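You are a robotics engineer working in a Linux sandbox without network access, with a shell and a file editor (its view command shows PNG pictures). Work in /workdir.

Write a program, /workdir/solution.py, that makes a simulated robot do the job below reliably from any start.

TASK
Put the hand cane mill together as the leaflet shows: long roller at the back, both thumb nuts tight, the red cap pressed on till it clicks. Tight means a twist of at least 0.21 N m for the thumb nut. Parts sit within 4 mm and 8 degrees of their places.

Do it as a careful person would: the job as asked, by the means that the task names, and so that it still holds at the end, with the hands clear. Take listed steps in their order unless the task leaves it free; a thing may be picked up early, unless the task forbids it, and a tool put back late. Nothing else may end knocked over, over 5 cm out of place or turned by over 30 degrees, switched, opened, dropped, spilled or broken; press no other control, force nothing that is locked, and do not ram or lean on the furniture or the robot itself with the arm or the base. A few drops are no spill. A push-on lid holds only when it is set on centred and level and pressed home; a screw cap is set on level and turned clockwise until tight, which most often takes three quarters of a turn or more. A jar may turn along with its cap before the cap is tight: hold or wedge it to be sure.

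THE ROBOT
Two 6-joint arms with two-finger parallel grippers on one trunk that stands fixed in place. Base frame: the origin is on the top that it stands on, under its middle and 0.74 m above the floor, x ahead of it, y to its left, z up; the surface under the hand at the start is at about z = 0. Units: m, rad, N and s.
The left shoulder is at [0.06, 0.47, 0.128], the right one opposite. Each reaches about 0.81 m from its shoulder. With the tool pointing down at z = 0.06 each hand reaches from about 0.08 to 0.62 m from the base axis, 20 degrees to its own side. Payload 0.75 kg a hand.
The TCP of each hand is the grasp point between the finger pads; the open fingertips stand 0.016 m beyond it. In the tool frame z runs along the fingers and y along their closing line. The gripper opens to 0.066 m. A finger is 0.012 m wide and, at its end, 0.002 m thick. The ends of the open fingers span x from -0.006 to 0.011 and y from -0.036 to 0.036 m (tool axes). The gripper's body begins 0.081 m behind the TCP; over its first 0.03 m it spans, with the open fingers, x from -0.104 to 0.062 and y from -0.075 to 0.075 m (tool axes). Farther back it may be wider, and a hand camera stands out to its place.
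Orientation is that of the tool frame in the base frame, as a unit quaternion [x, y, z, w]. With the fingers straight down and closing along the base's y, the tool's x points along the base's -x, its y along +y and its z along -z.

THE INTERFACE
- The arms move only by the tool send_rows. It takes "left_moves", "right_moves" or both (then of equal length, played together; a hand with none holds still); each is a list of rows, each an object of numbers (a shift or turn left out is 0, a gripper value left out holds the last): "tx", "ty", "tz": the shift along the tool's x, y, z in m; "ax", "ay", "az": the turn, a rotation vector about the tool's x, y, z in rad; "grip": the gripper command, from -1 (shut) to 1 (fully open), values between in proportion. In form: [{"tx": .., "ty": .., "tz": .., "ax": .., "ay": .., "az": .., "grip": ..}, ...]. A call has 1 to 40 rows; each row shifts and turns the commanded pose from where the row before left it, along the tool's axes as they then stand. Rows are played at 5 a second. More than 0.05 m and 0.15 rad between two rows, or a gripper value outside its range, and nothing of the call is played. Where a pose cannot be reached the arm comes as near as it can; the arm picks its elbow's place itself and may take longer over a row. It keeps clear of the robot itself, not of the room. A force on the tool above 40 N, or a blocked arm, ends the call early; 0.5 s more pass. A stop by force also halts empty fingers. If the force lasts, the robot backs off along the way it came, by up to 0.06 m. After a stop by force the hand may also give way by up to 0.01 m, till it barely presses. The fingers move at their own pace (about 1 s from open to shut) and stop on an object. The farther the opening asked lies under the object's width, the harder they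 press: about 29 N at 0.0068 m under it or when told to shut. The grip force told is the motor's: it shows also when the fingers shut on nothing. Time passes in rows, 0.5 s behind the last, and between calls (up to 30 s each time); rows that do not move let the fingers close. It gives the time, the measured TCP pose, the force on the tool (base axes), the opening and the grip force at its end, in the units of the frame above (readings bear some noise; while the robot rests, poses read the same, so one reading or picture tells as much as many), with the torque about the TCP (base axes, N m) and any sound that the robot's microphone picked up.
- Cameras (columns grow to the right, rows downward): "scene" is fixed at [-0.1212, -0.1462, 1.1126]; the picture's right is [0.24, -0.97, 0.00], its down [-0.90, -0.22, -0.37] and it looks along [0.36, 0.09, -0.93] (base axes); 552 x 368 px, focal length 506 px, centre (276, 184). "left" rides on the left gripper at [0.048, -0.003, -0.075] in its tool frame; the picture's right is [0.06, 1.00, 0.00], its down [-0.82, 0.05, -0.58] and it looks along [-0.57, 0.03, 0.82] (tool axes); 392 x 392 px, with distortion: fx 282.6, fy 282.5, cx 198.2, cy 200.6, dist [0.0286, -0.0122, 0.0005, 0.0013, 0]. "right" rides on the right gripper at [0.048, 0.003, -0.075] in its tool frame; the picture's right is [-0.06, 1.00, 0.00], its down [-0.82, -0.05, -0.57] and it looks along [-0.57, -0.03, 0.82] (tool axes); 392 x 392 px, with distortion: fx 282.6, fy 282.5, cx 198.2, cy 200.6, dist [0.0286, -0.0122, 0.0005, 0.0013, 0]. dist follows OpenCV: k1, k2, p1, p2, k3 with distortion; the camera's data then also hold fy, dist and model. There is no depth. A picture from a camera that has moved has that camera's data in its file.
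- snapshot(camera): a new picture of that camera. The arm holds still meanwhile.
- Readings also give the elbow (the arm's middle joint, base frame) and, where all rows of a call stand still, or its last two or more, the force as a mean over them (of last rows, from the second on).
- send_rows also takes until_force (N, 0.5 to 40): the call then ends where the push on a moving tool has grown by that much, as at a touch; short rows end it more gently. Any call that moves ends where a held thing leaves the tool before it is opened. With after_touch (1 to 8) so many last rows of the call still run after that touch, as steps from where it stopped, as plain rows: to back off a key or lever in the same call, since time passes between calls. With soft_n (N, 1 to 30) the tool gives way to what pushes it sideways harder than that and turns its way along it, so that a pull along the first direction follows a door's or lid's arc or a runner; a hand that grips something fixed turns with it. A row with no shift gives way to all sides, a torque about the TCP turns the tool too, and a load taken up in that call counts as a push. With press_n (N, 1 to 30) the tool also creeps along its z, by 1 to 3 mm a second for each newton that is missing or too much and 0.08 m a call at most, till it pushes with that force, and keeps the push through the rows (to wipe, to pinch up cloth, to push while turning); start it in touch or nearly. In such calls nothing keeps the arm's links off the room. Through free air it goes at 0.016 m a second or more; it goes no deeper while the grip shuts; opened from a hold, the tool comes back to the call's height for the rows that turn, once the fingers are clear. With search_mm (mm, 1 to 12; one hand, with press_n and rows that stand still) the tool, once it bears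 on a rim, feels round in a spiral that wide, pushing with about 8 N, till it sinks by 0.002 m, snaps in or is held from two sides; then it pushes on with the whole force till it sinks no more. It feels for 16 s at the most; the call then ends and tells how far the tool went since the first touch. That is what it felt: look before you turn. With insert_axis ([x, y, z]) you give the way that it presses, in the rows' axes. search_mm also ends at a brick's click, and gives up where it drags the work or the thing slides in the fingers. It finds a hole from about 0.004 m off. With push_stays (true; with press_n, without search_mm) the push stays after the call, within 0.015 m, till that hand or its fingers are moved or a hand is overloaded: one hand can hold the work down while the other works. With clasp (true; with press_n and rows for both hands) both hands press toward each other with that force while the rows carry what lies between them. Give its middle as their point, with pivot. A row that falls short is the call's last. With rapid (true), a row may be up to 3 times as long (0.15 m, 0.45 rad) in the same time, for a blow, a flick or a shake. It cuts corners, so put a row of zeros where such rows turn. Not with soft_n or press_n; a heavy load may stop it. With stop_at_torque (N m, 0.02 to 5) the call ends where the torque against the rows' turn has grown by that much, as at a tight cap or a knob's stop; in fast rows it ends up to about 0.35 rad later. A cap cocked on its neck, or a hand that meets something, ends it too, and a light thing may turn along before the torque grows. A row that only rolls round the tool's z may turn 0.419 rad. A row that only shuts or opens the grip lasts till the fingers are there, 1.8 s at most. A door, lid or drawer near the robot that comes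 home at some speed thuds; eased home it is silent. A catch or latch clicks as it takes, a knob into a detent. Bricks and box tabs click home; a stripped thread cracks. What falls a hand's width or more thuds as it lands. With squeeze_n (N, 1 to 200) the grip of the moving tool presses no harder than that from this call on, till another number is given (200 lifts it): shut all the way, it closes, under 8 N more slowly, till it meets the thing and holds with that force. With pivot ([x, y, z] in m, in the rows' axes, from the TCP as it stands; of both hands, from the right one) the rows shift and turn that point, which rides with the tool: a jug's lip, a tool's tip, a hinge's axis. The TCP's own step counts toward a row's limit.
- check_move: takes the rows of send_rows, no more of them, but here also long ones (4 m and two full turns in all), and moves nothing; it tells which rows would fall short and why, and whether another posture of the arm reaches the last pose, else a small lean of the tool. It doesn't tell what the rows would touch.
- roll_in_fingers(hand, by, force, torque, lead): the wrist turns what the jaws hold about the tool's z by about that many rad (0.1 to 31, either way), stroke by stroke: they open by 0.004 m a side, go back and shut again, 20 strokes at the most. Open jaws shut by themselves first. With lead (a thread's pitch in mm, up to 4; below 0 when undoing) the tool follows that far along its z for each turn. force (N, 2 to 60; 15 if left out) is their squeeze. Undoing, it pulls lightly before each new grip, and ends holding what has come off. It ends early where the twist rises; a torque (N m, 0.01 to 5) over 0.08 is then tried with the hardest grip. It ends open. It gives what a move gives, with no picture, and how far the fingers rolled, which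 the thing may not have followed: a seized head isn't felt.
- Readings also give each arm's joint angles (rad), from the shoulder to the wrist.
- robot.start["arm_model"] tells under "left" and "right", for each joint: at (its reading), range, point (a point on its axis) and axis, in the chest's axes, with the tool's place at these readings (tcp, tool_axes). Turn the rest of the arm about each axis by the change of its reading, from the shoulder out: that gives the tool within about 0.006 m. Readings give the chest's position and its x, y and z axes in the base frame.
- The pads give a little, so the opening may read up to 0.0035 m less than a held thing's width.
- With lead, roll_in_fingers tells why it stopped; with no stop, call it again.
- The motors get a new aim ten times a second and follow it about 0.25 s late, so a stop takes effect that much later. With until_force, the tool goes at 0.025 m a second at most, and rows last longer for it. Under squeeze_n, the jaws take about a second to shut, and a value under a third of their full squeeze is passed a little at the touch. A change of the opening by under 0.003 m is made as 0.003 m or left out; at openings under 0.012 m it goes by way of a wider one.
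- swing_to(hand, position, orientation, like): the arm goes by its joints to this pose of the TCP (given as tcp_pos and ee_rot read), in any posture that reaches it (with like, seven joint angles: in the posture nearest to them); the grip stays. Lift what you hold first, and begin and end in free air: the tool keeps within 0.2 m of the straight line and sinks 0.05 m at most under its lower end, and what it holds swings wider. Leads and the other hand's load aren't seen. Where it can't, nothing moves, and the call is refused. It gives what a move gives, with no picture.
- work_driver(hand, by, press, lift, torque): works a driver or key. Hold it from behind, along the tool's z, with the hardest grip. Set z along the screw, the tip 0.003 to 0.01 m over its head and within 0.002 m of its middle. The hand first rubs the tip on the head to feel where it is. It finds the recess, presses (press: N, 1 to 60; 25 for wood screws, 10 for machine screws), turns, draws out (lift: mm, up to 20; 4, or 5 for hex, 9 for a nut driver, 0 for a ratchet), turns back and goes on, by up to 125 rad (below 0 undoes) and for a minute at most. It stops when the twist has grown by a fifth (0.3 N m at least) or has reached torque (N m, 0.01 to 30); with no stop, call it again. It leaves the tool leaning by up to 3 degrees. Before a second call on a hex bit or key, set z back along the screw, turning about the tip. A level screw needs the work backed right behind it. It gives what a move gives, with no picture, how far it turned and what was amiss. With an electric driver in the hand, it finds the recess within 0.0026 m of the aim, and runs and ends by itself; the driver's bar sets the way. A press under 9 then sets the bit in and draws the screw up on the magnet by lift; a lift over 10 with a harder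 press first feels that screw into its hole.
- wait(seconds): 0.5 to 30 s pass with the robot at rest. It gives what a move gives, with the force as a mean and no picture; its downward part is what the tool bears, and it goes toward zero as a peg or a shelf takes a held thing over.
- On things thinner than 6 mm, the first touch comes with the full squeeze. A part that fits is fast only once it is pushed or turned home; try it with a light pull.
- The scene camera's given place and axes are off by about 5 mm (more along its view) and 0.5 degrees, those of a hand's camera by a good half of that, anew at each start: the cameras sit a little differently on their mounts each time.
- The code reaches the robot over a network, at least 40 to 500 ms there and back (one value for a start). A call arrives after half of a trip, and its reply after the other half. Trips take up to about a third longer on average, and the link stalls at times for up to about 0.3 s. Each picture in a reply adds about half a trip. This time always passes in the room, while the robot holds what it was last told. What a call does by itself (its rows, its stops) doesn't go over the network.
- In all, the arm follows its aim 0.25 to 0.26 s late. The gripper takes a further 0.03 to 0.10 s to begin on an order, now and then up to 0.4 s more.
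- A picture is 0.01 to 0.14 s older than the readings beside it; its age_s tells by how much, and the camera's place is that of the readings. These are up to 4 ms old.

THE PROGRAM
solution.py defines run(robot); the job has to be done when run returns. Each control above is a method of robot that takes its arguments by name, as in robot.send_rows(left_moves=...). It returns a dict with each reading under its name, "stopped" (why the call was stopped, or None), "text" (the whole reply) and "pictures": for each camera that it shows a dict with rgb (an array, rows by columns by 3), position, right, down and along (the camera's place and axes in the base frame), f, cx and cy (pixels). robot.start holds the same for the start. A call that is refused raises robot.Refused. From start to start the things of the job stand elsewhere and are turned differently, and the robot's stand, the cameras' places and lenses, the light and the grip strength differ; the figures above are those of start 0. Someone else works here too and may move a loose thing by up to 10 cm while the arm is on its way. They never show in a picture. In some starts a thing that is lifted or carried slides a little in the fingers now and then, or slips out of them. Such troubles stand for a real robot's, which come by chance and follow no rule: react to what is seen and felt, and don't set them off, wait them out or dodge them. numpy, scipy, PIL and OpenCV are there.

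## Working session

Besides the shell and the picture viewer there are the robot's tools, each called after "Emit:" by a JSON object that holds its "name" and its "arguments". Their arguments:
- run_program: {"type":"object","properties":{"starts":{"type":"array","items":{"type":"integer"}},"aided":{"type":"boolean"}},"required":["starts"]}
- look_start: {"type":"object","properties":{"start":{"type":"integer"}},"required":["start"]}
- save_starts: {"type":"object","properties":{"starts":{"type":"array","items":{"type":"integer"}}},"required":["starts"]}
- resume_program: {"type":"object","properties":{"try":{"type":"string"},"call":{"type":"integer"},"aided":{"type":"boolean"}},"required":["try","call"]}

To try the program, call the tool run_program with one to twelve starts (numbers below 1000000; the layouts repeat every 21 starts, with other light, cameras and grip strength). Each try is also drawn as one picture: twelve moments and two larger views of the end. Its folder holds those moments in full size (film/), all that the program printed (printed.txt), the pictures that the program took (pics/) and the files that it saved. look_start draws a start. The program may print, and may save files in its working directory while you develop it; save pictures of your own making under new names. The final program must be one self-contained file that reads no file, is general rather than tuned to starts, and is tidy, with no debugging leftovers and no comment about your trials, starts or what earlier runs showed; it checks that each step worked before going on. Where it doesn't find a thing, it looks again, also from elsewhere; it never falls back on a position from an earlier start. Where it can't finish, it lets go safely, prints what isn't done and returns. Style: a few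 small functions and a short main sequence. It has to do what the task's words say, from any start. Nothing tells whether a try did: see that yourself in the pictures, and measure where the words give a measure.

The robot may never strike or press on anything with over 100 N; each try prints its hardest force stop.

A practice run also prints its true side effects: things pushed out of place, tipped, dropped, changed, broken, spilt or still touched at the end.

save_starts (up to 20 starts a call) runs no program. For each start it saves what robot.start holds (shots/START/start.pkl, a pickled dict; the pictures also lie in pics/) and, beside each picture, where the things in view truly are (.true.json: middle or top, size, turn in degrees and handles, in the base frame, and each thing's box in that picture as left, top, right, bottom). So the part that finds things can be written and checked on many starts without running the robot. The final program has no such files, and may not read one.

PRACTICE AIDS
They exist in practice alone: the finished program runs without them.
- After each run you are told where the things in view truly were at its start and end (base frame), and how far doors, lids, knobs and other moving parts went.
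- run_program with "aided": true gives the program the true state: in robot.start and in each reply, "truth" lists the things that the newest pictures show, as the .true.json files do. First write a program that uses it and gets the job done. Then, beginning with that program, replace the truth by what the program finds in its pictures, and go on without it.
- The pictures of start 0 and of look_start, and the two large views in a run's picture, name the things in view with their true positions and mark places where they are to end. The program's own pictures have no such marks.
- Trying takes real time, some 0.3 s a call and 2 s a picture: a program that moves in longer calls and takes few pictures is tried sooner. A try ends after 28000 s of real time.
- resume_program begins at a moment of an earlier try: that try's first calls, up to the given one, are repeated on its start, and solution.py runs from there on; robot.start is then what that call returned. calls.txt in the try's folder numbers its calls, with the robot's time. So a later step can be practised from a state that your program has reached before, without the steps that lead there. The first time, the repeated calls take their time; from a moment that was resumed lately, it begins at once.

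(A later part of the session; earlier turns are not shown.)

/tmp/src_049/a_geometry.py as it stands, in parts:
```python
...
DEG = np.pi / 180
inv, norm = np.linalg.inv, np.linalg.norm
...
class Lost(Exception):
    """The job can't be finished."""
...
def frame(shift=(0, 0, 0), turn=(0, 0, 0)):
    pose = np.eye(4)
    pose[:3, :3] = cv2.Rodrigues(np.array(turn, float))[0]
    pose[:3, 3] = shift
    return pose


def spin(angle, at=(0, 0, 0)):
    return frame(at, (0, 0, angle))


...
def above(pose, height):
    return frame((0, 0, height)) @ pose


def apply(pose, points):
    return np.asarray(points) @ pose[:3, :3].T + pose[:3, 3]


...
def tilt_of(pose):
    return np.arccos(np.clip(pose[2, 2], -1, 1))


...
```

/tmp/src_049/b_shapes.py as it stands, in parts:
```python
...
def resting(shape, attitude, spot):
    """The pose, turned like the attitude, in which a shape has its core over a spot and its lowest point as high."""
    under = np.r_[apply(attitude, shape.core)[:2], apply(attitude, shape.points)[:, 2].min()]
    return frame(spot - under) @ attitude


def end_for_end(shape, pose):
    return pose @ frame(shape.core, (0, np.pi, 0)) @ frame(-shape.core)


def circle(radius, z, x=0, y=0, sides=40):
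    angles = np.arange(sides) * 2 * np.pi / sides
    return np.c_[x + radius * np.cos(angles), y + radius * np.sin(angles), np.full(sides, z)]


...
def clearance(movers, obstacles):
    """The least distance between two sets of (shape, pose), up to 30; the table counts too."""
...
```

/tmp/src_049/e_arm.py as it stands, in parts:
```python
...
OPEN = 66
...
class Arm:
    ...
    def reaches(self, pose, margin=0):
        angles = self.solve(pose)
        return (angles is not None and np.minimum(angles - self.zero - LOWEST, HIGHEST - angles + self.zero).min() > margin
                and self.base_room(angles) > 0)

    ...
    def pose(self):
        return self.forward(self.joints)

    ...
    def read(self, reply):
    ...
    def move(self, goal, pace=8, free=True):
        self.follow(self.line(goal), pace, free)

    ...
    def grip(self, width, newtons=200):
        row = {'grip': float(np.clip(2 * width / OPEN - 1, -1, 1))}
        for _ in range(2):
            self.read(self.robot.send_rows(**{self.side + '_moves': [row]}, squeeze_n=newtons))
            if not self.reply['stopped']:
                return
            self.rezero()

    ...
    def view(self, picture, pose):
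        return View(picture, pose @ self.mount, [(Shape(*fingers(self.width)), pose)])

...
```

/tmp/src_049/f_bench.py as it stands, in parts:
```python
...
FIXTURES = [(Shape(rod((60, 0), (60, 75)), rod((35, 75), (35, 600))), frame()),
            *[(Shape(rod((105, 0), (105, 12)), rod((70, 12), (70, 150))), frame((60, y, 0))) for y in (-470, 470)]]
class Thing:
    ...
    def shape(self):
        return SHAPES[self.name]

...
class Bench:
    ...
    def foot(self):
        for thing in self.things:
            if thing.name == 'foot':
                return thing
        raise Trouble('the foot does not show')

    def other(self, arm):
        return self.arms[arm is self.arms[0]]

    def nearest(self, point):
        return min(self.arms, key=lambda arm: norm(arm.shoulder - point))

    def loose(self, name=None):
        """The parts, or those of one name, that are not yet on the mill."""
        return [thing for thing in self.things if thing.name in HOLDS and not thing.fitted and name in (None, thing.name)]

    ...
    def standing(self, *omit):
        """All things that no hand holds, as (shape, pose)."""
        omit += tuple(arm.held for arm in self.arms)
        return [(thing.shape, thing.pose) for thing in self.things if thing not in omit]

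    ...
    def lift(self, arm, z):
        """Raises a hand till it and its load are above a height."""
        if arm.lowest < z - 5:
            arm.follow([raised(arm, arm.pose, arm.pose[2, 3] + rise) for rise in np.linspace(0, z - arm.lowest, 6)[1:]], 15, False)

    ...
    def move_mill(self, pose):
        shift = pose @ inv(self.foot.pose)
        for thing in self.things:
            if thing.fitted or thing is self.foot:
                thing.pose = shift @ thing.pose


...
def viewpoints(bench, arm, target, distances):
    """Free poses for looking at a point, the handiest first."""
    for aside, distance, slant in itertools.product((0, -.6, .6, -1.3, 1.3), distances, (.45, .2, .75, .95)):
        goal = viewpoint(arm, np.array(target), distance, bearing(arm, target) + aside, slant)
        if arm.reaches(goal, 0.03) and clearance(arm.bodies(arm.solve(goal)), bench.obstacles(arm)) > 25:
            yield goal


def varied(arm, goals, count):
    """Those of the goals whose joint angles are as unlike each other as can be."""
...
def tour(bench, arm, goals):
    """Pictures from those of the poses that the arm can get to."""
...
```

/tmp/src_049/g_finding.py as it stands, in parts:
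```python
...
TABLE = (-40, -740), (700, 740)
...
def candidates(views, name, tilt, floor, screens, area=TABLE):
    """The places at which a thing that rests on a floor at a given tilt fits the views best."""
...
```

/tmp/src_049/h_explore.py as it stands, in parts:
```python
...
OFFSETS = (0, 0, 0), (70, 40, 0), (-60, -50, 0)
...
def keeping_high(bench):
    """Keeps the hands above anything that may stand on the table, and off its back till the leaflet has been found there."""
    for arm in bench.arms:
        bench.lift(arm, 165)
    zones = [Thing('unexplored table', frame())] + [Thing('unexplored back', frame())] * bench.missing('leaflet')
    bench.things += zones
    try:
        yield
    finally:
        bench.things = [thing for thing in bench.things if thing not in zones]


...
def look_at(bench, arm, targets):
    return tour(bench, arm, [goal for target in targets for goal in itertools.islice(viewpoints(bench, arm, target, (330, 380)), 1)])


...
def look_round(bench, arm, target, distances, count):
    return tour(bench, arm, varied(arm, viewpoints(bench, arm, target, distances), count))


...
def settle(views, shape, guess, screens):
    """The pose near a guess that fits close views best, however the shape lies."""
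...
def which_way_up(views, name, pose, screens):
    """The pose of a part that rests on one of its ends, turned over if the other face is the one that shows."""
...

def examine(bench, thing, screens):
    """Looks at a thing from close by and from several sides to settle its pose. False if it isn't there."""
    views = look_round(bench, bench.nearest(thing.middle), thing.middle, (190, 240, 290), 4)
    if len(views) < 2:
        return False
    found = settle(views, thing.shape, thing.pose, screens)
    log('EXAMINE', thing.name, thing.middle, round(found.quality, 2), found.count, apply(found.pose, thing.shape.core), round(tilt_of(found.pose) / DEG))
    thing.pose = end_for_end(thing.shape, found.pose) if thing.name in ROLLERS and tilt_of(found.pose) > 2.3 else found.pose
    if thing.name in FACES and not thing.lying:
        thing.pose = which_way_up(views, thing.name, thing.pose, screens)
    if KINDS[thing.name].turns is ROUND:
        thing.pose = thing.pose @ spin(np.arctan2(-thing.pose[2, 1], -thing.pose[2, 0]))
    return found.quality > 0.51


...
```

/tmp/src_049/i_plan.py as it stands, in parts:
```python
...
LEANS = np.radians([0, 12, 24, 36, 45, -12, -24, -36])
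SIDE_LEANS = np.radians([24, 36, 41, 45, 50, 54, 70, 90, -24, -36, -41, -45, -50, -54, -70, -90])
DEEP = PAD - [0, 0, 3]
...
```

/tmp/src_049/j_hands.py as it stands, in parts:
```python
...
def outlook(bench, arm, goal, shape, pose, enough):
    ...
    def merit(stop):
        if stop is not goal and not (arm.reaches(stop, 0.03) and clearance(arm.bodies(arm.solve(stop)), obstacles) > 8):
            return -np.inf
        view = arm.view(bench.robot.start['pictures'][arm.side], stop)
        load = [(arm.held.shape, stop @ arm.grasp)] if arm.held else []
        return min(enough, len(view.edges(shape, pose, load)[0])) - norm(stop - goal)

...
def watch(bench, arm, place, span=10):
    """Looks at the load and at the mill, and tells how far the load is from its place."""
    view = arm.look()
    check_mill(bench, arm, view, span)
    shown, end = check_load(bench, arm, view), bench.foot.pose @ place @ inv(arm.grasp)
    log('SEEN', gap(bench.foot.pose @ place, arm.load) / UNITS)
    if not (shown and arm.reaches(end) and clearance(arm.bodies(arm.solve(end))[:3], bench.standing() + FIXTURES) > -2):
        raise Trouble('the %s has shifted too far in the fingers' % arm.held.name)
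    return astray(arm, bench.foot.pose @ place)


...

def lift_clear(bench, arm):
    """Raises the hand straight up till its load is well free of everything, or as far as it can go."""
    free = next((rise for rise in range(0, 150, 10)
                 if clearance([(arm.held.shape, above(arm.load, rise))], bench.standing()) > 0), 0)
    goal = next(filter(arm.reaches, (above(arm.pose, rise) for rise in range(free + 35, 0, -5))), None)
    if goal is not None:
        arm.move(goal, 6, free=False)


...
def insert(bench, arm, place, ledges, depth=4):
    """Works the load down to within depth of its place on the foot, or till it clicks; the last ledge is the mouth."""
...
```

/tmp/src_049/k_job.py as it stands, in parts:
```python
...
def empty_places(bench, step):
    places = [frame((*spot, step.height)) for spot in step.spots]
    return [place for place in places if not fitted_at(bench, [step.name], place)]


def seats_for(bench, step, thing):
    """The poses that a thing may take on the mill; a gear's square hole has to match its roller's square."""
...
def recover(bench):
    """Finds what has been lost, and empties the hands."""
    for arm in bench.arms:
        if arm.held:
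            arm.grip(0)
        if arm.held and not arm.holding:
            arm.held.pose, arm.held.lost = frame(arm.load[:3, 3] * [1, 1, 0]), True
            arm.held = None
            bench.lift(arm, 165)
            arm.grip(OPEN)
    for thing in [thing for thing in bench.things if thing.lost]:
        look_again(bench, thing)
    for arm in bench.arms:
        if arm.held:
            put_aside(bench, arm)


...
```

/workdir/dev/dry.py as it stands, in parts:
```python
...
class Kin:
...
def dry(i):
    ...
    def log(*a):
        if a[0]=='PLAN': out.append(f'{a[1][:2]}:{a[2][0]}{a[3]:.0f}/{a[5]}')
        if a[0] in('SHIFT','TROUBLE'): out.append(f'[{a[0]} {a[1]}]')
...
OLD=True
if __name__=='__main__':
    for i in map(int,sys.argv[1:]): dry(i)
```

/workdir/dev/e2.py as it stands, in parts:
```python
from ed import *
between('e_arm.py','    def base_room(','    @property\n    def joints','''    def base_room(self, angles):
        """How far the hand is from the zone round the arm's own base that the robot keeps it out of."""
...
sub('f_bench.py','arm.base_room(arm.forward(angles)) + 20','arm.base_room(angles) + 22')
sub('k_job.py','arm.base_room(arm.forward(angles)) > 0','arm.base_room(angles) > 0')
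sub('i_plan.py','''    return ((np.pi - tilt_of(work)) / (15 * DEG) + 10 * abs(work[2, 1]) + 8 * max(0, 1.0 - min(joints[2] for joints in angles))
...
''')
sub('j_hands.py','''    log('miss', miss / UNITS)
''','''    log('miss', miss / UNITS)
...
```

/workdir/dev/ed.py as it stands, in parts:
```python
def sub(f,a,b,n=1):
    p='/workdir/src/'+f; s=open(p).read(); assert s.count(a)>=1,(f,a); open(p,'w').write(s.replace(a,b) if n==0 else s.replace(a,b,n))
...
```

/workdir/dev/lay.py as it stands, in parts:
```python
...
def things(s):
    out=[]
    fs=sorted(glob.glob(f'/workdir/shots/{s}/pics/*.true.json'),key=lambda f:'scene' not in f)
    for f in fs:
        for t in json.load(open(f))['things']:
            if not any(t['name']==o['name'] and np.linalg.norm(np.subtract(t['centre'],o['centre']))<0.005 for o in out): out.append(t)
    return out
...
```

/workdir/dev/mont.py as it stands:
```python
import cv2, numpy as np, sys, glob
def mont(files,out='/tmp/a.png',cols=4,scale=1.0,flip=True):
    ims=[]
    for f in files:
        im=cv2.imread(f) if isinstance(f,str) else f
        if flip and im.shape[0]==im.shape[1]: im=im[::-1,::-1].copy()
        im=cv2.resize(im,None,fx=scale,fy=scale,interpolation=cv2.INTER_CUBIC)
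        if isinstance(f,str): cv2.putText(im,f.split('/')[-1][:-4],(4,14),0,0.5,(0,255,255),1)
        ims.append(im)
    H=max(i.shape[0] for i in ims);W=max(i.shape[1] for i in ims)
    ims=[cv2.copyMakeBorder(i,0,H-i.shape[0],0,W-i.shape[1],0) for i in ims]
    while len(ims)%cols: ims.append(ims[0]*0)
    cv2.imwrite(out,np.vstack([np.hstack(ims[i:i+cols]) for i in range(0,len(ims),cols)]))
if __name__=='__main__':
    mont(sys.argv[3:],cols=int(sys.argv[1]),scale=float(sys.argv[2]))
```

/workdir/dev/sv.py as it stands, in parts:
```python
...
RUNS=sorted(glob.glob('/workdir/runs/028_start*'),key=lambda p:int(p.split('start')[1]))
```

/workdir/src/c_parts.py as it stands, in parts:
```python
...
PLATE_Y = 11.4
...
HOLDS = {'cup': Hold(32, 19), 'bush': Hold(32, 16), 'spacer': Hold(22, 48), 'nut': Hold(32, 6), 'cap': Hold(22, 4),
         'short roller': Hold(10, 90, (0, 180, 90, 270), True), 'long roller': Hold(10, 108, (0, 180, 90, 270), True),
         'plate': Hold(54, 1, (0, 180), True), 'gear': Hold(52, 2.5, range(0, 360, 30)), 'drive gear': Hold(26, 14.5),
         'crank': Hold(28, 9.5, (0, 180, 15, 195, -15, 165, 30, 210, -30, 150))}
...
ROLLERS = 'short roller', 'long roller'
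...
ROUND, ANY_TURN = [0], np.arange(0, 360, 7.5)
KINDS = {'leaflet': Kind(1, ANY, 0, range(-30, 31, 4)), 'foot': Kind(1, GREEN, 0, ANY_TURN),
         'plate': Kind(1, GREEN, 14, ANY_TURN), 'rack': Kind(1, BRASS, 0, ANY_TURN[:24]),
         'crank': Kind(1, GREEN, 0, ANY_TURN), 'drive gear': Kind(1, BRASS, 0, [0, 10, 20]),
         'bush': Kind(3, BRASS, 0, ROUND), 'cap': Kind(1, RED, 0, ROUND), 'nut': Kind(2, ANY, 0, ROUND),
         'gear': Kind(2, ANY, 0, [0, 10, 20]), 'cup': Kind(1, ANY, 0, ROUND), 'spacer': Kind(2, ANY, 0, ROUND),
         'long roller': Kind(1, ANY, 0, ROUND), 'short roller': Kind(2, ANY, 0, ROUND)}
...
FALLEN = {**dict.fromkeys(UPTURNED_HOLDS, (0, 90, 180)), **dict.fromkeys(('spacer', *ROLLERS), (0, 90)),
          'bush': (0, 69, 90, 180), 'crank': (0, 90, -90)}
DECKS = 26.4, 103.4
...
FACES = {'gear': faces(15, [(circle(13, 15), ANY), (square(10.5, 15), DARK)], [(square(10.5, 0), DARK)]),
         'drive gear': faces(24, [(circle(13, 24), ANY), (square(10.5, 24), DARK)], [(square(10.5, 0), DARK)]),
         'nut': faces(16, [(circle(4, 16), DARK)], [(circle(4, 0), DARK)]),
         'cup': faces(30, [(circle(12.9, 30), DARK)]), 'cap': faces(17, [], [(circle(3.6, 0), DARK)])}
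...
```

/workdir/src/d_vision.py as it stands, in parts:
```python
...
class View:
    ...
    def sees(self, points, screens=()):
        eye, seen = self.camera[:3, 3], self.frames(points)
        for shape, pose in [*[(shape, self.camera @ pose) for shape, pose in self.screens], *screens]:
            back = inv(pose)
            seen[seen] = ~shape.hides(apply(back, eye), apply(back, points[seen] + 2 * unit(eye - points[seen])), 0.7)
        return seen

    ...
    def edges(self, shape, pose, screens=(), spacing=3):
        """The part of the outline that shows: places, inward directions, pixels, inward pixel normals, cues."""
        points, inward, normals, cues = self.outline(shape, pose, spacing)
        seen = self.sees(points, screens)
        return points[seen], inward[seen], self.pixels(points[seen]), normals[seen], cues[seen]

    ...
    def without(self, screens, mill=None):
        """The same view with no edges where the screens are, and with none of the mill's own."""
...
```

```bash
cd /workdir/dev; cat lib.py; cat exp_upturn.py; ls ../ ; ls ../tries 2>/dev/null | tail -30
```

```text
import glob,os,sys
for f in sorted(glob.glob('/workdir/src/[a-z]_*.py')):
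    exec(compile(open(f).read(),f,'exec'),globals())
import json,pickle,time
from mont import mont
np.set_printoptions(precision=2,suppress=True,linewidth=200)
def cam_of(p):
    U,_,V=np.linalg.svd(np.array([p['right'],p['down'],p['along']]).T); T=frame(np.array(p['position'])*1000); T[:3,:3]=U@V; return T
def load_pic(path):
    d=json.load(open(path[:-4]+'.json')); d['rgb']=cv2.imread(path)[:,:,::-1].copy(); return d
def load(path):
    d=load_pic(path); return View(d,cam_of(d))
COLS=((0,255,255),(255,0,255),(255,255,0),(0,0,255),(0,255,0),(255,128,0))
def overlay(view,items,scale=2,screens=(),text='',normals=False):
    im=cv2.resize(view.image[:,:,::-1].copy(),None,fx=scale,fy=scale,interpolation=cv2.INTER_CUBIC)
    for k,(shape,pose) in enumerate(items):
        _,_,px,n,c=view.edges(shape,pose,[s for s in screens if s[0] is not shape],4)
        for (u,v),m in zip(px,n):
            p=(int((u+.5)*scale),int((v+.5)*scale)); cv2.circle(im,p,1 if scale>=2 else 0,COLS[k%6],-1)
            if normals: cv2.line(im,p,(int(p[0]+6*m[0]),int(p[1]+6*m[1])),COLS[k%6])
    if im.shape[0]==im.shape[1]: im=im[::-1,::-1].copy()
    if text: cv2.putText(im,text,(4,14),0,0.5,(0,255,255),1)
    return im
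def sheet(ims,cols=4,scale=1.0,out='/tmp/a.png'): mont(ims,out,cols,scale,flip=False)
NAMES={'mill foot':'foot','strainer cup':'cup','bearing plate':'plate','thumb nut':'nut','crank cap':'cap'}
def truth_pose(t):
    n=NAMES.get(t['name'],t['name'])
    if n not in SHAPES: return n,None
    c=np.array(t['centre'])*1000; sh=SHAPES[n]; R=spin((t['yaw']-90*(n=='crank'))*DEG)
    mid={'foot':np.array([0,-8,60.5])}.get(n,sh.middle)
    if t['tilt']>45: R=R@frame(turn=(0,np.pi/2,0))
    T=frame(c-R[:3,:3]@mid)@R
    if t['tilt']<5 and abs(T[2,3])<1.5: T[2,3]=0
    return n,T
def truth_things(bench,truth):
    for t in (truth['things'] if isinstance(truth,dict) else truth):
        n,T=truth_pose(t)
        if T is not None and not any(o.name==n and norm(o.pose[:3,3]-T[:3,3])<15 for o in bench.things):
            bench.things.append(Thing(n,T))
DBG={'n':0,'on':False,'calls':0}
def name_of(shape): return next((k for k,v in SHAPES.items() if v is shape),'?')
def dbg(view,items,text,screens=()):
    if not DBG['on']: return
    os.makedirs('dbg',exist_ok=True); DBG['n']+=1
    cv2.imwrite(f"dbg/{DBG['n']:04d}.jpg",overlay(view,items,2,screens,f"{DBG['n']} c{DBG['calls']} {text}"))
_fit=fit
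def fit(views,shape,guess,sigma,*a,**k):
    r=_fit(views,shape,guess,sigma,*a,**k)
    if DBG['on'] and views:
        dbg(views[-1],[(shape,r.pose)],f'{name_of(shape)} q{r.quality:.2f} n{r.count}',k.get('screens',()))
    return r
def log(*a):
    with open('log.txt','a') as f: print(f"c{DBG['calls']} #{DBG['n']}",*a,file=f)
TIMES={}; T0=time.time()
def times(): print('wall',round(time.time()-T0),'cpu',round(time.process_time()),{k:(n,round(t)) for k,(n,t) in TIMES.items()})
class Spy:
    def __init__(s,robot): s.r=robot; s.start=robot.start; s.Refused=robot.Refused; DBG['on']=True
    def __getattr__(s,name):
        def call(**k):
            t0=time.time(); r=getattr(s.r,name)(**k); DBG['calls']+=1; e=TIMES.setdefault(name,[0,0]); e[0]+=1; e[1]+=time.time()-t0
            DBG['time']=r.get('time_s',DBG.get('time'))
            if r.get('truth'):
                DBG['truth']=r['truth']
                for t in tlist(r['truth']): DBG.setdefault('seen',{})[t['name'],*np.round(t['centre'],2)]=t
            with open('calls.pkl','ab') as f: pickle.dump((name,k,{a:b for a,b in r.items() if a!='pictures'}),f)
            extra=[l for l in r['text'].split('\n') if not l.startswith(('stops so far','truth','left_','right_','time_s','chest','left joints','right joints'))]
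            if extra and name!='snapshot': log('   ROBOT',name,' / '.join(extra)[:600])
            return r
        return call

UNITS=np.array([1,1,1,DEG,DEG,DEG])
def tlist(T): return [] if not T else T['things'] if isinstance(T,dict) else T
def tr(name):
    T=tlist(DBG.get('truth')); f=[x for x in T if x['name']=='mill foot']
    if not f: return None
    F=truth_pose(f[0])[1]; P=[(apply(inv(F),np.array(x['centre'])*1000),x) for x in T if NAMES.get(x['name'],x['name'])==name]
    return [(p.round(1).tolist(),round(x['yaw']-f[0]['yaw'])%360,x['tilt']) for p,x in P if abs(p[0])<140 and abs(p[1])<70]
def checkpoint(b):
    os.makedirs('state',exist_ok=True)
    keep=('zero','shift','way','shoulder','mount','aim','drift','angles','width','clicks')
    pickle.dump(([{k:getattr(a,k) for k in keep} for a in b.arms],[dict(vars(t)) for t in b.things]),open(f"state/{DBG['calls']}.pkl",'wb'))
    return f"t{DBG.get('time',0):.0f} cpu{time.process_time():.0f}"
def restore(robot,path):
    A,T=pickle.load(open(path,'rb'))
    robot.start.setdefault('pictures',{})
    for s in('left','right'): robot.start['pictures'][s]=dict(position=[0,0,0],right=[1,0,0],down=[0,1,0],along=[0,0,1])
    b=Bench(robot)
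    for a,v in zip(b.arms,A): vars(a).update(v)
    for v in T: t=Thing(v['name'],v['pose']); vars(t).update(v); b.things.append(t)
    return b
def pack(view): return dict(rgb=view.image,f=view.focal[0],fy=view.focal[1],cx=view.centre[0]+.5,cy=view.centre[1]+.5,dist=view.dist),view.camera
def quiet(f):
    def g(*a,**k):
        on=DBG['on']; DBG['on']=False
        try: return f(*a,**k)
        finally: DBG['on']=on
    return g
def record(kind,bench,arm,view,**k):
    with open('views.pkl','ab') as f: pickle.dump(dict(kind=kind,view=pack(view),side=arm.side,pose=arm.pose,width=arm.width,grasp=arm.grasp,first=arm.first_grasp,held=bench.things.index(arm.held) if arm.held else None,things=[dict(vars(t)) for t in bench.things],call=DBG['calls'],truth=DBG.get('truth'),**k),f)
_check_load=quiet(check_load)
def check_load(bench,arm,view):
    record('load',bench,arm,view)
    try: return _check_load(bench,arm,view)
    finally: dbg(view,[(arm.held.shape,arm.load)],'load '+arm.held.name,bench.standing())
_check_mill=check_mill
def check_mill(bench,arm,view,span):
    record('mill',bench,arm,view,span=span); return _check_mill(bench,arm,view,span)
_look=Arm.look
def look(self): DBG['view']=_look(self); return DBG['view']
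Arm.look=look
_sight=quiet(sight)
def sight(bench,arm,thing,span,sigma):
    before=thing.pose,thing.known
    try: return _sight(bench,arm,thing,span,sigma)
    finally:
        record('sight',bench,arm,DBG['view'],thing=bench.things.index(thing),before=before,span=span,sigma=sigma)
        dbg(DBG['view'],[(thing.shape,thing.pose)],'sight '+thing.name,bench.standing(thing))
def audit(b):
    o=''
    for t in DBG.get('seen',{}).values():
        n,P=truth_pose(t)
        if P is None: continue
        c=[x for x in b.things if x.name==n and x.lying==(tilt_of(P)>1) and norm(x.middle-apply(P,x.shape.core))<(50 if x.lying else 15)]
        if not c: o+=f' MISSING {n}{P[:3,3].round()}'
        elif n in('plate','crank','foot') and abs(wrap(yaw_of(c[0].pose@inv(P))))>.1: o+=f' YAW {n} {wrap(yaw_of(c[0].pose@inv(P)))/DEG:.0f}'
    log('AUDIT',len(b.things),o)
_explore=quiet(explore)
def explore(b): _explore(b); audit(b)
look_again=quiet(look_again)
_settle=settle
def settle(views,shape,guess,screens):
    r=_settle(views,shape,guess,screens)
    with open('examine.pkl','ab') as f: pickle.dump(dict(views=[(pack(v),[(sh.points,v.camera@p) for sh,p in v.screens]) for v in views],name=name_of(shape),guess=guess,screens=[(name_of(a),p) for a,p in screens if name_of(a)!='?'],truth=DBG.get('truth'),call=DBG['calls']),f)
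    DBG['on']=True
    for v in views: dbg(v,[(shape,r.pose)],f'examine q{r.quality:.2f}',screens)
    DBG['on']=False
    return r
_run=run
def run(robot):
    try: _run(Spy(robot))
    except Exception:
        import traceback; log('CRASH',traceback.format_exc()); raise
    finally:
        import resource; log('END',DBG.get('time'),time.process_time(),resource.getrusage(0).ru_maxrss//1024,'MB')
def true_of(arm):
    L=[x for x in tlist(DBG.get('truth')) if arm.held and NAMES.get(x['name'],x['name'])==arm.held.name]; f=[x for x in tlist(DBG.get('truth')) if x['name']=='mill foot']
    if not L or not f: return ''
    x=min(L,key=lambda x:norm(np.array(x['centre'])*1000-arm.pose[:3,3])); p=apply(inv(truth_pose(f[0])[1]),np.array(x['centre'])*1000)
    return f"T({p[0]:.0f} {p[1]:.0f} {p[2]:.0f}) t{x['tilt']}"
import lib
from lib import *
Thing.upturned=property(lambda s:(tilt_of(s.pose)>=2.3 or getattr(s,'down',False) and s.lying) and s.name in UPTURNED_HOLDS)
def true_tilt(t):
    L=[x for x in tlist(DBG.get('truth')) if NAMES.get(x['name'],x['name'])==t.name]
    if not L: return None
    x=min(L,key=lambda x:norm(np.array(x['centre'])*1000-t.middle)); return x['tilt'],np.round(np.array(x['centre'])*1000-t.middle).tolist()
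def upside(b,spots):
    return Goal(lambda t: roomy(b,t,[resting(t.shape,a,s) for s in spots for a in turns(frame(turn=(0,np.pi,0)),15)]))
def attempt(b,what,f,done,n=4):
    for k in range(n):
        try:
            lib.recover(b)
            if done(): return True
            f()
        except (Trouble,b.robot.Refused) as e:
            print('  trouble',what,e); log('TROUBLE',e); [a.mishaps.append(a.pose) for a in b.arms]
    lib.recover(b); return done()
def turn_down(b,t):
    t.down=True; spots=free_spots(b,t)
    if not t.lying:
        stop=stopover(b,t,[on_its_side(b,s,a*DEG) for s in spots[:5] for a in range(0,360,45)],upside(b,spots[:3]),np.inf)
        if not stop: raise Trouble('no stop')
        lib.shift(b,t,stop); print('  on its side',true_tilt(t))
    lib.shift(b,t,upside(b,free_spots(b,t)[:6]))
def stand(b,t):
    plan=lib.fetch(b,[t],on_table(b,free_spots(b,t)[:6])); lib.set_down(b,plan.arm,plan.seat)
def refind(b,t,tag):
    was=t.pose; t.lost=True; lib.recover(b); print(t.name,tag,'found at tilt',round(tilt_of(t.pose)/DEG),'true',true_tilt(t))
    if abs(tilt_of(t.pose)-tilt_of(was))>1: t.pose=was
def body(robot):
    b=Bench(robot); lib.explore(b); k=int(abs(b.foot.pose[0,3])*1000)
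    for name in ['gear','cup',['nut','drive gear','cap','bush'][k%4]]:
        t=min(b.loose(name),key=lambda t:abs(t.middle[1])); log('=====',name)
        try:
            refind(b,t,'upright')
            ok=attempt(b,'down',lambda:turn_down(b,t),lambda:tilt_of(t.pose)>2.3); t.down=False
            print(name,'turned down',ok,true_tilt(t))
            refind(b,t,'upturned'); log('===== back',name)
            ok=attempt(b,'back',lambda:stand(b,t),lambda:tilt_of(t.pose)<1)
            print(name,'turned back',ok,true_tilt(t))
        except (Trouble,Lost) as e: print('gave up',name,e)
    withdraw(b)
def run(robot):
    try: body(Spy(robot))
    except Exception:
        import traceback; log('CRASH',traceback.format_exc()); print(traceback.format_exc())
__pycache__
dev
pics
runs
shots
solution.py
src
start0
```

```bash
cd /workdir/dev; cat > /tmp/e1.py <<'EOF'
import sys; sys.path.insert(0,'/workdir/dev')
from ed import *
sub('h_explore.py','''        bench.lift(arm, 165)
    zones''','''        bench.lift(arm, 165)
        if not arm.held and arm.width < OPEN - 3:
            arm.grip(OPEN)
    zones''')
sub('k_job.py','''            arm.held = None
            bench.lift(arm, 165)
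            arm.grip(OPEN)
''','''            arm.held = None
''')
sub('e_arm.py','''    def look(self):''','''    def preview(self, pose):
        """A view that tells what would be in the picture from a pose."""
        return self.view(self.robot.start['pictures'][self.side], pose)

    def look(self):''')
sub('j_hands.py','''        view = arm.view(bench.robot.start['pictures'][arm.side], stop)
        load = [(arm.held.shape, stop @ arm.grasp)] if arm.held else []
        return min(enough, len(view.edges(shape, pose, load)[0])) - norm(stop - goal)''','''        load = [(arm.held.shape, stop @ arm.grasp)] if arm.held else []
        return min(enough, len(arm.preview(stop).edges(shape, pose, load)[0])) - norm(stop - goal)''')
s=open('/workdir/src/h_explore.py').read(); i=s.index('def examine(')
open('/workdir/src/h_explore.py','w').write(s[:i]+'''def unexplained(bench, views):
    """The views without the edges of the things whose places are known."""
    others = bench.standing(*[thing for thing in bench.things if thing.lost or thing.fitted or thing.name not in KINDS], bench.foot)
    return [view.without(others + FIXTURES, None if bench.foot.lost else (bench.mill(), bench.foot.pose)) for view in views]


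def close_views(bench, thing, screens):
    """Pictures from close by and from several sides, by the arm that has the freest view of a thing."""
    points = thing.middle + circle(min(25, thing.shape.radius - 4), 2, sides=12)
    options = [(arm, goal, arm.preview(goal).sees(points, screens).mean())
               for arm in bench.arms for goal in viewpoints(bench, arm, thing.middle, (190, 240, 290))]
    best = max((shown for _, _, shown in options), default=0)
    goals = {arm: [goal for owner, goal, shown in options if owner is arm and shown > 0.7 * best] for arm in bench.arms}
    arm = max(bench.arms, key=lambda arm: min(8, len(goals[arm])) + (arm is bench.nearest(thing.middle)))
    return tour(bench, arm, varied(arm, goals[arm], 4))


def examine(bench, thing, screens):
    """Looks closely at a thing to settle its pose. False if it isn't there, or if what is there is another thing."""
    views = unexplained(bench, close_views(bench, thing, screens))
    if len(views) < 2:
        return False
    found = settle(views, thing.shape, thing.pose, screens)
    log('EXAMINE', thing.name, thing.middle, round(found.quality, 2), found.count, apply(found.pose, thing.shape.core), round(tilt_of(found.pose) / DEG))
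    thing.pose = end_for_end(thing.shape, found.pose) if thing.name in ROLLERS and tilt_of(found.pose) > 2.3 else found.pose
    if thing.name in FACES and not thing.lying:
        thing.pose = which_way_up(views, thing.name, thing.pose, screens)
    if KINDS[thing.name].turns is ROUND:
        thing.pose = thing.pose @ spin(np.arctan2(-thing.pose[2, 1], -thing.pose[2, 0]))
    return found.quality > 0.51 and all(other.lost or norm(other.middle - thing.middle) > 11 for other in bench.things if other.name in HOLDS)


def searches(bench, spot):
    """More and more pictures, with the area to be searched: round a spot, round the mill, then the whole table."""
    views, mill = [], bench.foot.middle
    stages = [(lambda arm: look_at(bench, arm, [spot, *spot + circle(75, 0, sides=4)]), [bench.nearest(spot)], (spot - 150, spot + 150)),
              (lambda arm: look_round(bench, arm, mill, (260, 310, 360), 4), bench.arms, (mill - 190, mill + 190)),
              *[(partial(survey, bench, offset=offset), bench.arms, TABLE) for offset in OFFSETS]]
    for pictures, arms, area in stages:
        with keeping_high(bench):
            views += unexplained(bench, [view for arm in arms for view in pictures(arm)])
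        yield views, area


def likelihood(candidate):
    """A candidate's score; that of a gear on its teeth counts less, as any straight edge looks like one."""
    return candidate.score * (0.35 if candidate.thing.lying and candidate.thing.name.endswith('gear') else 1)


def look_again(bench, thing):
    """Finds a thing that isn't where it was, on the table or on the mill."""
    whole, tried = thing is bench.foot, []
    screens = bench.standing(*[other for other in bench.things
                               if other.name not in KINDS or other.lost or whole and other.fitted]) + FIXTURES
    rests = list(itertools.product(FALLEN.get(thing.name, [0]), {0, KINDS[thing.name].height, *DECKS * (not whole)}))
    for views, area in searches(bench, thing.middle * [1, 1, 0]):
        found = [candidate for rest in rests for candidate in candidates(views, thing.name, *rest, screens, area)]
        enough = len(tried) + 3
        for score, guess in sorted(found, key=likelihood, reverse=True):
            if score > 2.7 and len(tried) < enough and all(norm(guess.middle - other) > 20 for other in tried):
                log('CANDIDATE', round(score, 1), guess.middle, round(tilt_of(guess.pose) / DEG))
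                tried.append(guess.middle)
                if whole:
                    bench.move_mill(guess.pose)
                thing.pose = guess.pose
                if whole or examine(bench, thing, screens):
                    thing.lost = thing.known = False
                    return
    raise Lost('the %s does not show anywhere' % thing.name)
''')
EOF
python3 /tmp/e1.py; cat n1.py; ls ../runs | grep -E '^0(47|50)' | head -30; ls ../runs/050_start90
```

```text
from replay import *
ims=[]
for run,calls,extra,stud in (('050_start95',(690,692,698),0,None),('050_start90',(611,613,616,626),0,None),('050_start90',(716,719,721,724,745),1,None)):
    b=rebuild(run); assemble(b,'nut',0)
    if extra:
        t=b.loose('nut')[0]; t.fitted=True; t.pose=max([b.foot.pose@frame((*s,107)) for s in STUDS],key=lambda p:-p[1,3])
    nut=b.loose('nut')[0]; arm=b.arms[1]; arm.held=nut; arm.bumped=False
    arm.grasp=arm.first_grasp=None
    for k,c in enumerate(calls):
        v=view_at(b,run,c,30.5)
        if arm.grasp is None:
            arm.grasp=arm.first_grasp=next(grasps(HOLDS['nut'],[0],[0],PAD*[0,1,1]))
        if k:
            v2=v; before=b.foot.pose
            scr=[(t.shape,arm.load if t is nut else t.pose) for t in b.things if not t.fitted and t is not b.foot]
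            f=refit(v,b.mill(),b.foot.pose,20,(2, 2, 1.5, .008, .008, .008),scr); b.move_mill(f.pose); m=f'mill q{f.quality:.2f} n{f.count} {gap(before,f.pose)/UNITS}'
        else: m=''
        arm.bumped=c in (698,745,626)
        out=[]; lib.log=lambda *a:out.append(a)
        ok=lib._check_load(b,arm,v)
        seat=min([b.foot.pose@frame((*s,107)) for s in STUDS],key=lambda p:norm((p-arm.load)[:3,3]))
        print(run,c,'astray',astray(arm,seat),'tilt',round(tilt_of(arm.load)/DEG,1),'tool',(arm.pose-seat)[:3,3],m); [print('    ',*o) for o in out]
        im=overlay(v,[(b.mill(),b.foot.pose),(nut.shape,arm.load)],2,[(nut.shape,arm.load)],str(c)); ims.append(im)
mont([ims[i] for i in (1,2,6,8,10,11)],'/tmp/a.png',3,.68,flip=False)
047_start75
047_start76
047_start77
047_start78
047_start79
047_start80
047_start81
047_start82
047_start83
047_start84
050_start85
050_start86
050_start87
050_start88
050_start89
050_start90
050_start91
050_start92
050_start93
050_start94
050_start95
050_start96
calls.txt
film
film.png
pics
printed.txt
solution.py
```

```bash
cd /workdir/dev; export OMP_NUM_THREADS=1 OPENBLAS_NUM_THREADS=1; cat > /tmp/e2.py <<'EOF'
import sys; sys.path.insert(0,'/workdir/dev')
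from ed import *
sub('h_explore.py','''    views = unexplained(bench, close_views(bench, thing, screens))
''','''    views = close_views(bench, thing, screens)
''')
sub('h_explore.py','found = settle(views, thing.shape','found = settle(unexplained(bench, views), thing.shape')
EOF
python3 /tmp/e2.py; python3 n1.py; sed -n 700,750p ../runs/050_start90/calls.txt | cut -c1-150
```

```text
050_start95 690 astray [ -94.18 -152.4   -66.85] tilt 4.4 tool [ -93.71 -151.82  -47.57] 
       alt 0.28 0.48 [ 0.46 -0.1  -2.63 -0.08  5.05  0.05]
     LOAD nut 0.48 [ 0.09 -0.26 -3.06 -0.16  5.    0.34] 30.5
050_start95 692 astray [ 3.29 -0.56 24.87] tilt 1.8 tool [ 2.08 -1.4  44.62] mill q0.68 n350 [ 0.83 -0.19 -0.95  0.19  0.29 -0.06]
       alt 0.53 0.45 [-1.29  0.07  1.71  0.23 -0.91 -0.07]
     LOAD nut 0.53 [-0.08 -0.34  0.5  -0.2   0.28  0.62] 30.5
050_start95 698 astray [ 5.01  1.65 16.17] tilt 13.8 tool [ 2.29 -0.48 36.49] mill q0.69 n341 [-0.36  0.29 -0.34  0.14  0.12 -0.  ]
       alt 0.48 0.67 [-3.56 -0.52  1.79 -0.29 15.26  1.47]
     LOAD nut 0.67 [-3.63 -0.34  0.47 -0.16 15.48  1.14] 30.5
050_start90 611 astray [ -76.19 -121.98  -69.71] tilt 0.6 tool [ -75.78 -121.39  -47.4 ] 
     LOAD nut 0.72 [ 0.65 -0.01  0.19 -0.    0.56  0.28] 30.5
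050_start90 613 astray [ 0.96 -1.4  26.25] tilt 0.3 tool [ 0.97 -1.1  48.74] mill q0.73 n305 [ 0.49 -0.18  0.71 -0.16  0.04  0.15]
     LOAD nut 0.66 [-0.18  0.02  0.17 -0.09  0.12 -0.24] 30.5
050_start90 616 astray [-0.65 -0.21 16.53] tilt 0.3 tool [-0.43 -0.05 39.08] mill q0.75 n293 [ 0.08 -0.26  0.41  0.05 -0.02  0.03]
     LOAD nut 0.67 [-0.01  0.05  0.06  0.04 -0.19 -0.02] 30.5
050_start90 626 astray [-1.61 -0.74  9.31] tilt 1.7 tool [-1.01  0.55 31.56] mill q0.77 n276 [0.05 0.16 0.15 0.02 0.05 0.01]
     LOAD nut 0.65 [ 0.8  -0.08 -0.37  0.03  1.72  0.14] 30.5
050_start90 716 astray [-193.56 -176.8   -69.72] tilt 1.8 tool [-192.72 -178.23  -48.43] 
     LOAD nut 0.64 [-0.75 -0.05 -0.82 -0.02  1.34  0.08] 30.5
050_start90 719 astray [ -4.99 -40.19  28.27] tilt 1.3 tool [ -5.12 -41.31  49.65] mill q0.74 n371 [ 0.76 -0.17  0.63 -0.11  0.26  0.12]
     LOAD nut 0.67 [ 0.11  0.    0.13  0.06 -1.24 -0.01] 30.5
050_start90 721 astray [-1.47 -1.68 27.51] tilt 0.4 tool [-1.7  -2.25 48.86] mill q0.89 n147 [-1.22  0.79 -0.47 -0.    0.1   0.04]
     LOAD nut 0.66 [ 0.06 -0.03 -0.04 -0.04 -0.43 -0.05] 30.5
050_start90 724 astray [-0.2   0.47 16.53] tilt 0.8 tool [-0.07 -0.1  37.93] mill q0.94 n124 [-0.02  0.14 -0.41  0.1   0.03  0.07]
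     LOAD nut 0.68 [-0.1   0.05  0.02 -0.03  0.62  0.03] 30.5
050_start90 745 astray [-0.96 -2.05 12.17] tilt 10.7 tool [-0.67 -0.71 32.12] mill q0.95 n126 [-0.18  0.2  -0.09 -0.05  0.11  0.13]
       alt 0.55 0.68 [ 0.1   0.12 -2.49 -0.   12.58 -0.14]
     LOAD nut 0.68 [ 0.61  0.04 -2.03  0.01 11.33 -0.09] 30.5
700 1363.8 s snapshot
701 1369.3 s send_rows
702 1369.5 s snapshot
703 1377.8 s send_rows
704 1378.0 s snapshot
705 1381.4 s send_rows
706 1390.2 s send_rows
707 1392.0 s send_rows
708 1392.1 s snapshot
709 1393.5 s send_rows
710 1396.1 s send_rows
711 1396.2 s snapshot
712 1400.2 s send_rows
713 1400.3 s snapshot
714 1401.6 s send_rows
715 1406.0 s send_rows
716 1406.1 s snapshot
717 1415.0 s send_rows
718 1416.7 s send_rows
719 1416.8 s snapshot
720 1420.0 s send_rows
721 1420.1 s snapshot
722 1423.1 s send_rows
723 1424.5 s send_rows
724 1424.6 s snapshot
725 1425.9 s send_rows
726 1427.2 s send_rows
727 1428.4 s send_rows
728 1429.6 s send_rows
729 1430.8 s send_rows
730 1432.1 s send_rows
731 1435.1 s send_rows
732 1436.3 s send_rows
733 1437.6 s send_rows
734 1438.8 s send_rows
735 1440.0 s send_rows
736 1443.7 s send_rows
737 1444.9 s send_rows
738 1446.1 s send_rows
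739 1447.4 s send_rows
740 1452.4 s send_rows
741 1453.6 s send_rows
742 1454.9 s send_rows
743 1456.1 s send_rows
744 1457.3 s send_rows
745 1457.5 s snapshot
746 1458.5 s swing_to
747 1459.4 s send_rows
748 1461.6 s send_rows
749 1462.7 s send_rows
750 1463.5 s send_rows
```

```bash
cd /workdir/dev; export OMP_NUM_THREADS=1 OPENBLAS_NUM_THREADS=1; cat > /tmp/e3.py <<'EOF'
import sys; sys.path.insert(0,'/workdir/dev')
from ed import *
sub('j_hands.py','''    if not (shown and arm.reaches(end) and clearance(''','''    askew = arm.held.name == 'nut' and tilt_of(arm.grasp) < np.pi - 6.5 * DEG
    if askew or not (shown and arm.reaches(end) and clearance(''')
sub('j_hands.py','''def lift_clear(bench, arm):
    """Raises the hand straight up till its load is well free of everything, or as far as it can go."""
''','''def draw_out(bench, arm):
    """Takes a load that has got under the plate out sideways."""
    shape, top = arm.held.shape, apply(arm.load, arm.held.shape.points)[:, 2].max()
    roof = [(thing.shape, thing.pose) for thing in bench.things if thing.fitted and thing.bottom > top + 10]
    outward = bench.foot.pose[:3, 1] * np.sign(apply(inv(bench.foot.pose) @ arm.load, shape.core)[1] - PLATE_Y)
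    for aside in range(0, 100, 5) if roof else ():
        if all(clearance([(shape, frame(aside * outward) @ above(arm.load, rise))], roof) > 3 for rise in range(20, 140, 10)):
            if aside:
                arm.move(above(arm.pose, 10), 4, free=False)
                arm.move(frame(aside * outward) @ arm.pose, 4, free=False)
            return


def lift_clear(bench, arm):
    """Raises the hand straight up till its load is well free of everything, or as far as it can go."""
    draw_out(bench, arm)
''')
sub('i_plan.py','''SIDE_LEANS = np.radians([24, 36, 41, 45, 50, 54, 70, 90, -24, -36, -41, -45, -50, -54, -70, -90])''',
'''SIDE_LEANS = np.outer((1, -1), np.radians([24, 36, 41, 45, 50, 54, 70, 90, 110, 130])).ravel()''')
EOF
python3 /tmp/e3.py; cat sv.py; (time python3 dry.py 0) 2>&1 | tail -5
```

```text
from lib import *
class Fake:
    def __init__(s,st): s.start=st
def tlist(T): return [] if not T else T['things'] if isinstance(T,dict) else T
def load_survey(path):
    D=pickle.load(open(path+'/survey.pkl','rb')); st=D['start']
    st['pictures']={s:dict(position=[0,0,0],right=[1,0,0],down=[0,1,0],along=[0,0,1]) for s in('left','right')}
    b=Bench(Fake(st))
    for a,(z,m),q in zip(b.arms,D['arms'],D['scene']['angles']): a.zero,a.mount,a.angles=z,m,q
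    b.things=[Thing(n,p) for n,p in D['things']]
    truth=[]
    for T in [st['truth'],D['scene']['truth']]+[r['truth'] for r in D['rec']]:
        for t in tlist(T):
            if not any(t['name']==o['name'] and norm(np.subtract(t['centre'],o['centre']))<.005 for o in truth): truth.append(t)
    D['truth']=truth; return b,D
def view_of(b,r):
    a=b.arms[r['side']=='right']; pose=a.forward(r['angles']+a.zero)
    return View(r['pic'],pose@a.mount,[(Shape(*fingers(r['width'])),pose)])
RUNS=sorted(glob.glob('/workdir/runs/028_start*'),key=lambda p:int(p.split('start')[1]))
start0 cu:r14/36 bu:r11/0 bu:r12/12 bu:l16/24 sh:l8/24 [SHIFT gear] ge:r6/0 sh:r9/24 lo:l11/36 sp:r6/0 sp:l6/12 pl:r8/0 nu:r7/0 R5.5 [SHIFT nut] nu:r10/12 nu:r10/0 R5.5 dr:r5/0 ge:r8/0 ge:r9/0 cr:r6/0 ca:l16/36 P0/0.4s 18

real	0m18.985s
user	0m18.837s
sys	0m0.132s
```

```bash
cd /workdir/dev; export OMP_NUM_THREADS=1 OPENBLAS_NUM_THREADS=1; cat > dry6.py <<'EOF'
"""kinematic test of fallen poses round the way from a part's place to the mill: python3 dry6.py seed..."""
import dry
from dry import *
_carry=lib.carry_out
def test(i,seed):
    rng=np.random.default_rng(seed)
    def carry(b,st):
        L=b.loose(st.name); saved=None
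        if st.name in FALLEN and L:
            t=L[0]; tilt=rng.choice(FALLEN[st.name]) if st.name not in ROLLERS+('spacer','crank') else rng.choice(FALLEN[st.name][1:])
            if 'gear' in st.name: tilt=rng.choice([0,180])
            home=t.middle*[1,1,0]; seat=apply(b.foot.pose,(*st.spots[0],0))*[1,1,0]
            for _ in range(400):
                u=rng.uniform(); spot=home*u+seat*(1-u)+np.r_[rng.normal(0,60,2),0]
                x,y,_=apply(inv(b.foot.pose),spot)
                if abs(x)<128 and abs(y)<54: spot[2]=103.4 if abs(y-PLATE_Y)<24 and abs(x)<120 and any(o.fitted and o.name=='plate' for o in b.things) else 26.4
                P=resting(t.shape,spin(rng.uniform(0,6.28))@frame(turn=(0,tilt*DEG,0)),spot)
                if clearance([(t.shape,above(P,6))],b.standing(t)+FIXTURES)>1 and spot[0]>-30: break
            t.pose=P; lib.log('TROUBLE',f'<{st.name} {tilt} {spot.round()}>'); desc=f'{st.name} tilt {tilt} at {spot.round()} foot-frame {apply(inv(b.foot.pose),spot).round()} room {clearance([(t.shape,above(P,6))],b.standing(t)+FIXTURES):.0f}'
            saved=[(o.name,o.pose,o.fitted) for o in b.things],b.things.index(t),st.name
        try: _carry(b,st)
        except (Lost,AssertionError) as e:
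            lib.log('TROUBLE','XXXXXX'); 
            if saved: print('FAIL',seed,desc,e,flush=True); pickle.dump((i,saved),open(f'/tmp/mc/{seed}_{st.name.replace(" ","")}.pkl','wb'))
            for a in b.arms: a.held=None
            for t,p in zip(b.loose(st.name),lib.empty_places(b,st)): t.pose=next(lib.seats_for(b,st,t)); t.fitted=True; t.lost=False
    def again(b,t):
        t.n=getattr(t,'n',0)+1; assert t.n<2,'no way'; t.lost=False
    lib.carry_out=carry; lib.print=lambda *a:None; lib.look_again=again
    dry(i)
if __name__=='__main__':
    os.makedirs('/tmp/mc',exist_ok=True)
    for s in map(int,sys.argv[1:]): test(s%len(RUNS),s)
EOF
(timeout 560 python3 dry6.py 0 1 2 3 4 5 6 7 8 9 > /tmp/mc_a.txt 2>&1 &) ; timeout 560 python3 dry6.py 10 11 12 13 14 15 16 17 18 19 > /tmp/mc_b.txt 2>&1; grep -h -E 'FAIL|Error' /tmp/mc_a.txt /tmp/mc_b.txt | cut -c1-200; grep -c ^start /tmp/mc_?.txt
```

```text
FAIL 1 bush tilt 90 at [187.  39.   0.] foot-frame [-153.  -20.    0.] room 1 no way
FAIL 1 nut tilt 180 at [230. -37. 103.] foot-frame [-73.  15. 103.] room 2 no way
start1 [TROUBLE <cup 90 [ 98. -30.   0.]>] [SHIFT cup] cu:r11/110 [SHIFT cup] cu:l14/54 cu:r8/0 [TROUBLE <bush 90 [187.  39.   0.]>] bu:r10/0 bu:r12/12 [TROUBLE no way to take the bush to its place] [
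FAIL 3 cap tilt 180 at [276. 254.   0.] foot-frame [-268.  -19.    0.] room 14 the cap is not in its place
FAIL 10 long roller tilt 90 at [431.  97.   0.] foot-frame [ -42. -196.    0.] room 4 no way
FAIL 10 cap tilt 0 at [257. 187.  26.] foot-frame [ 70. -36.  26.] room 2 no way
FAIL 11 crank tilt 90 at [ 143. -611.    0.] foot-frame [-484.  -12.    0.] room 7 no way
start1 [TROUBLE <cup 180 [147.  36.   0.]>] [SHIFT cup] cu:l15/135 cu:r17/54 [TROUBLE <bush 180 [211. 132.   0.]>] bu:r10/0 bu:r12/12 [SHIFT bush] bu:l15/144 bu:l20/54 [TROUBLE <short roller 90 [360. 
FAIL 14 cap tilt 180 at [110.  48.  26.] foot-frame [-98. -37.  26.] room 2 no way
/tmp/mc_a.txt:4
/tmp/mc_b.txt:5
```

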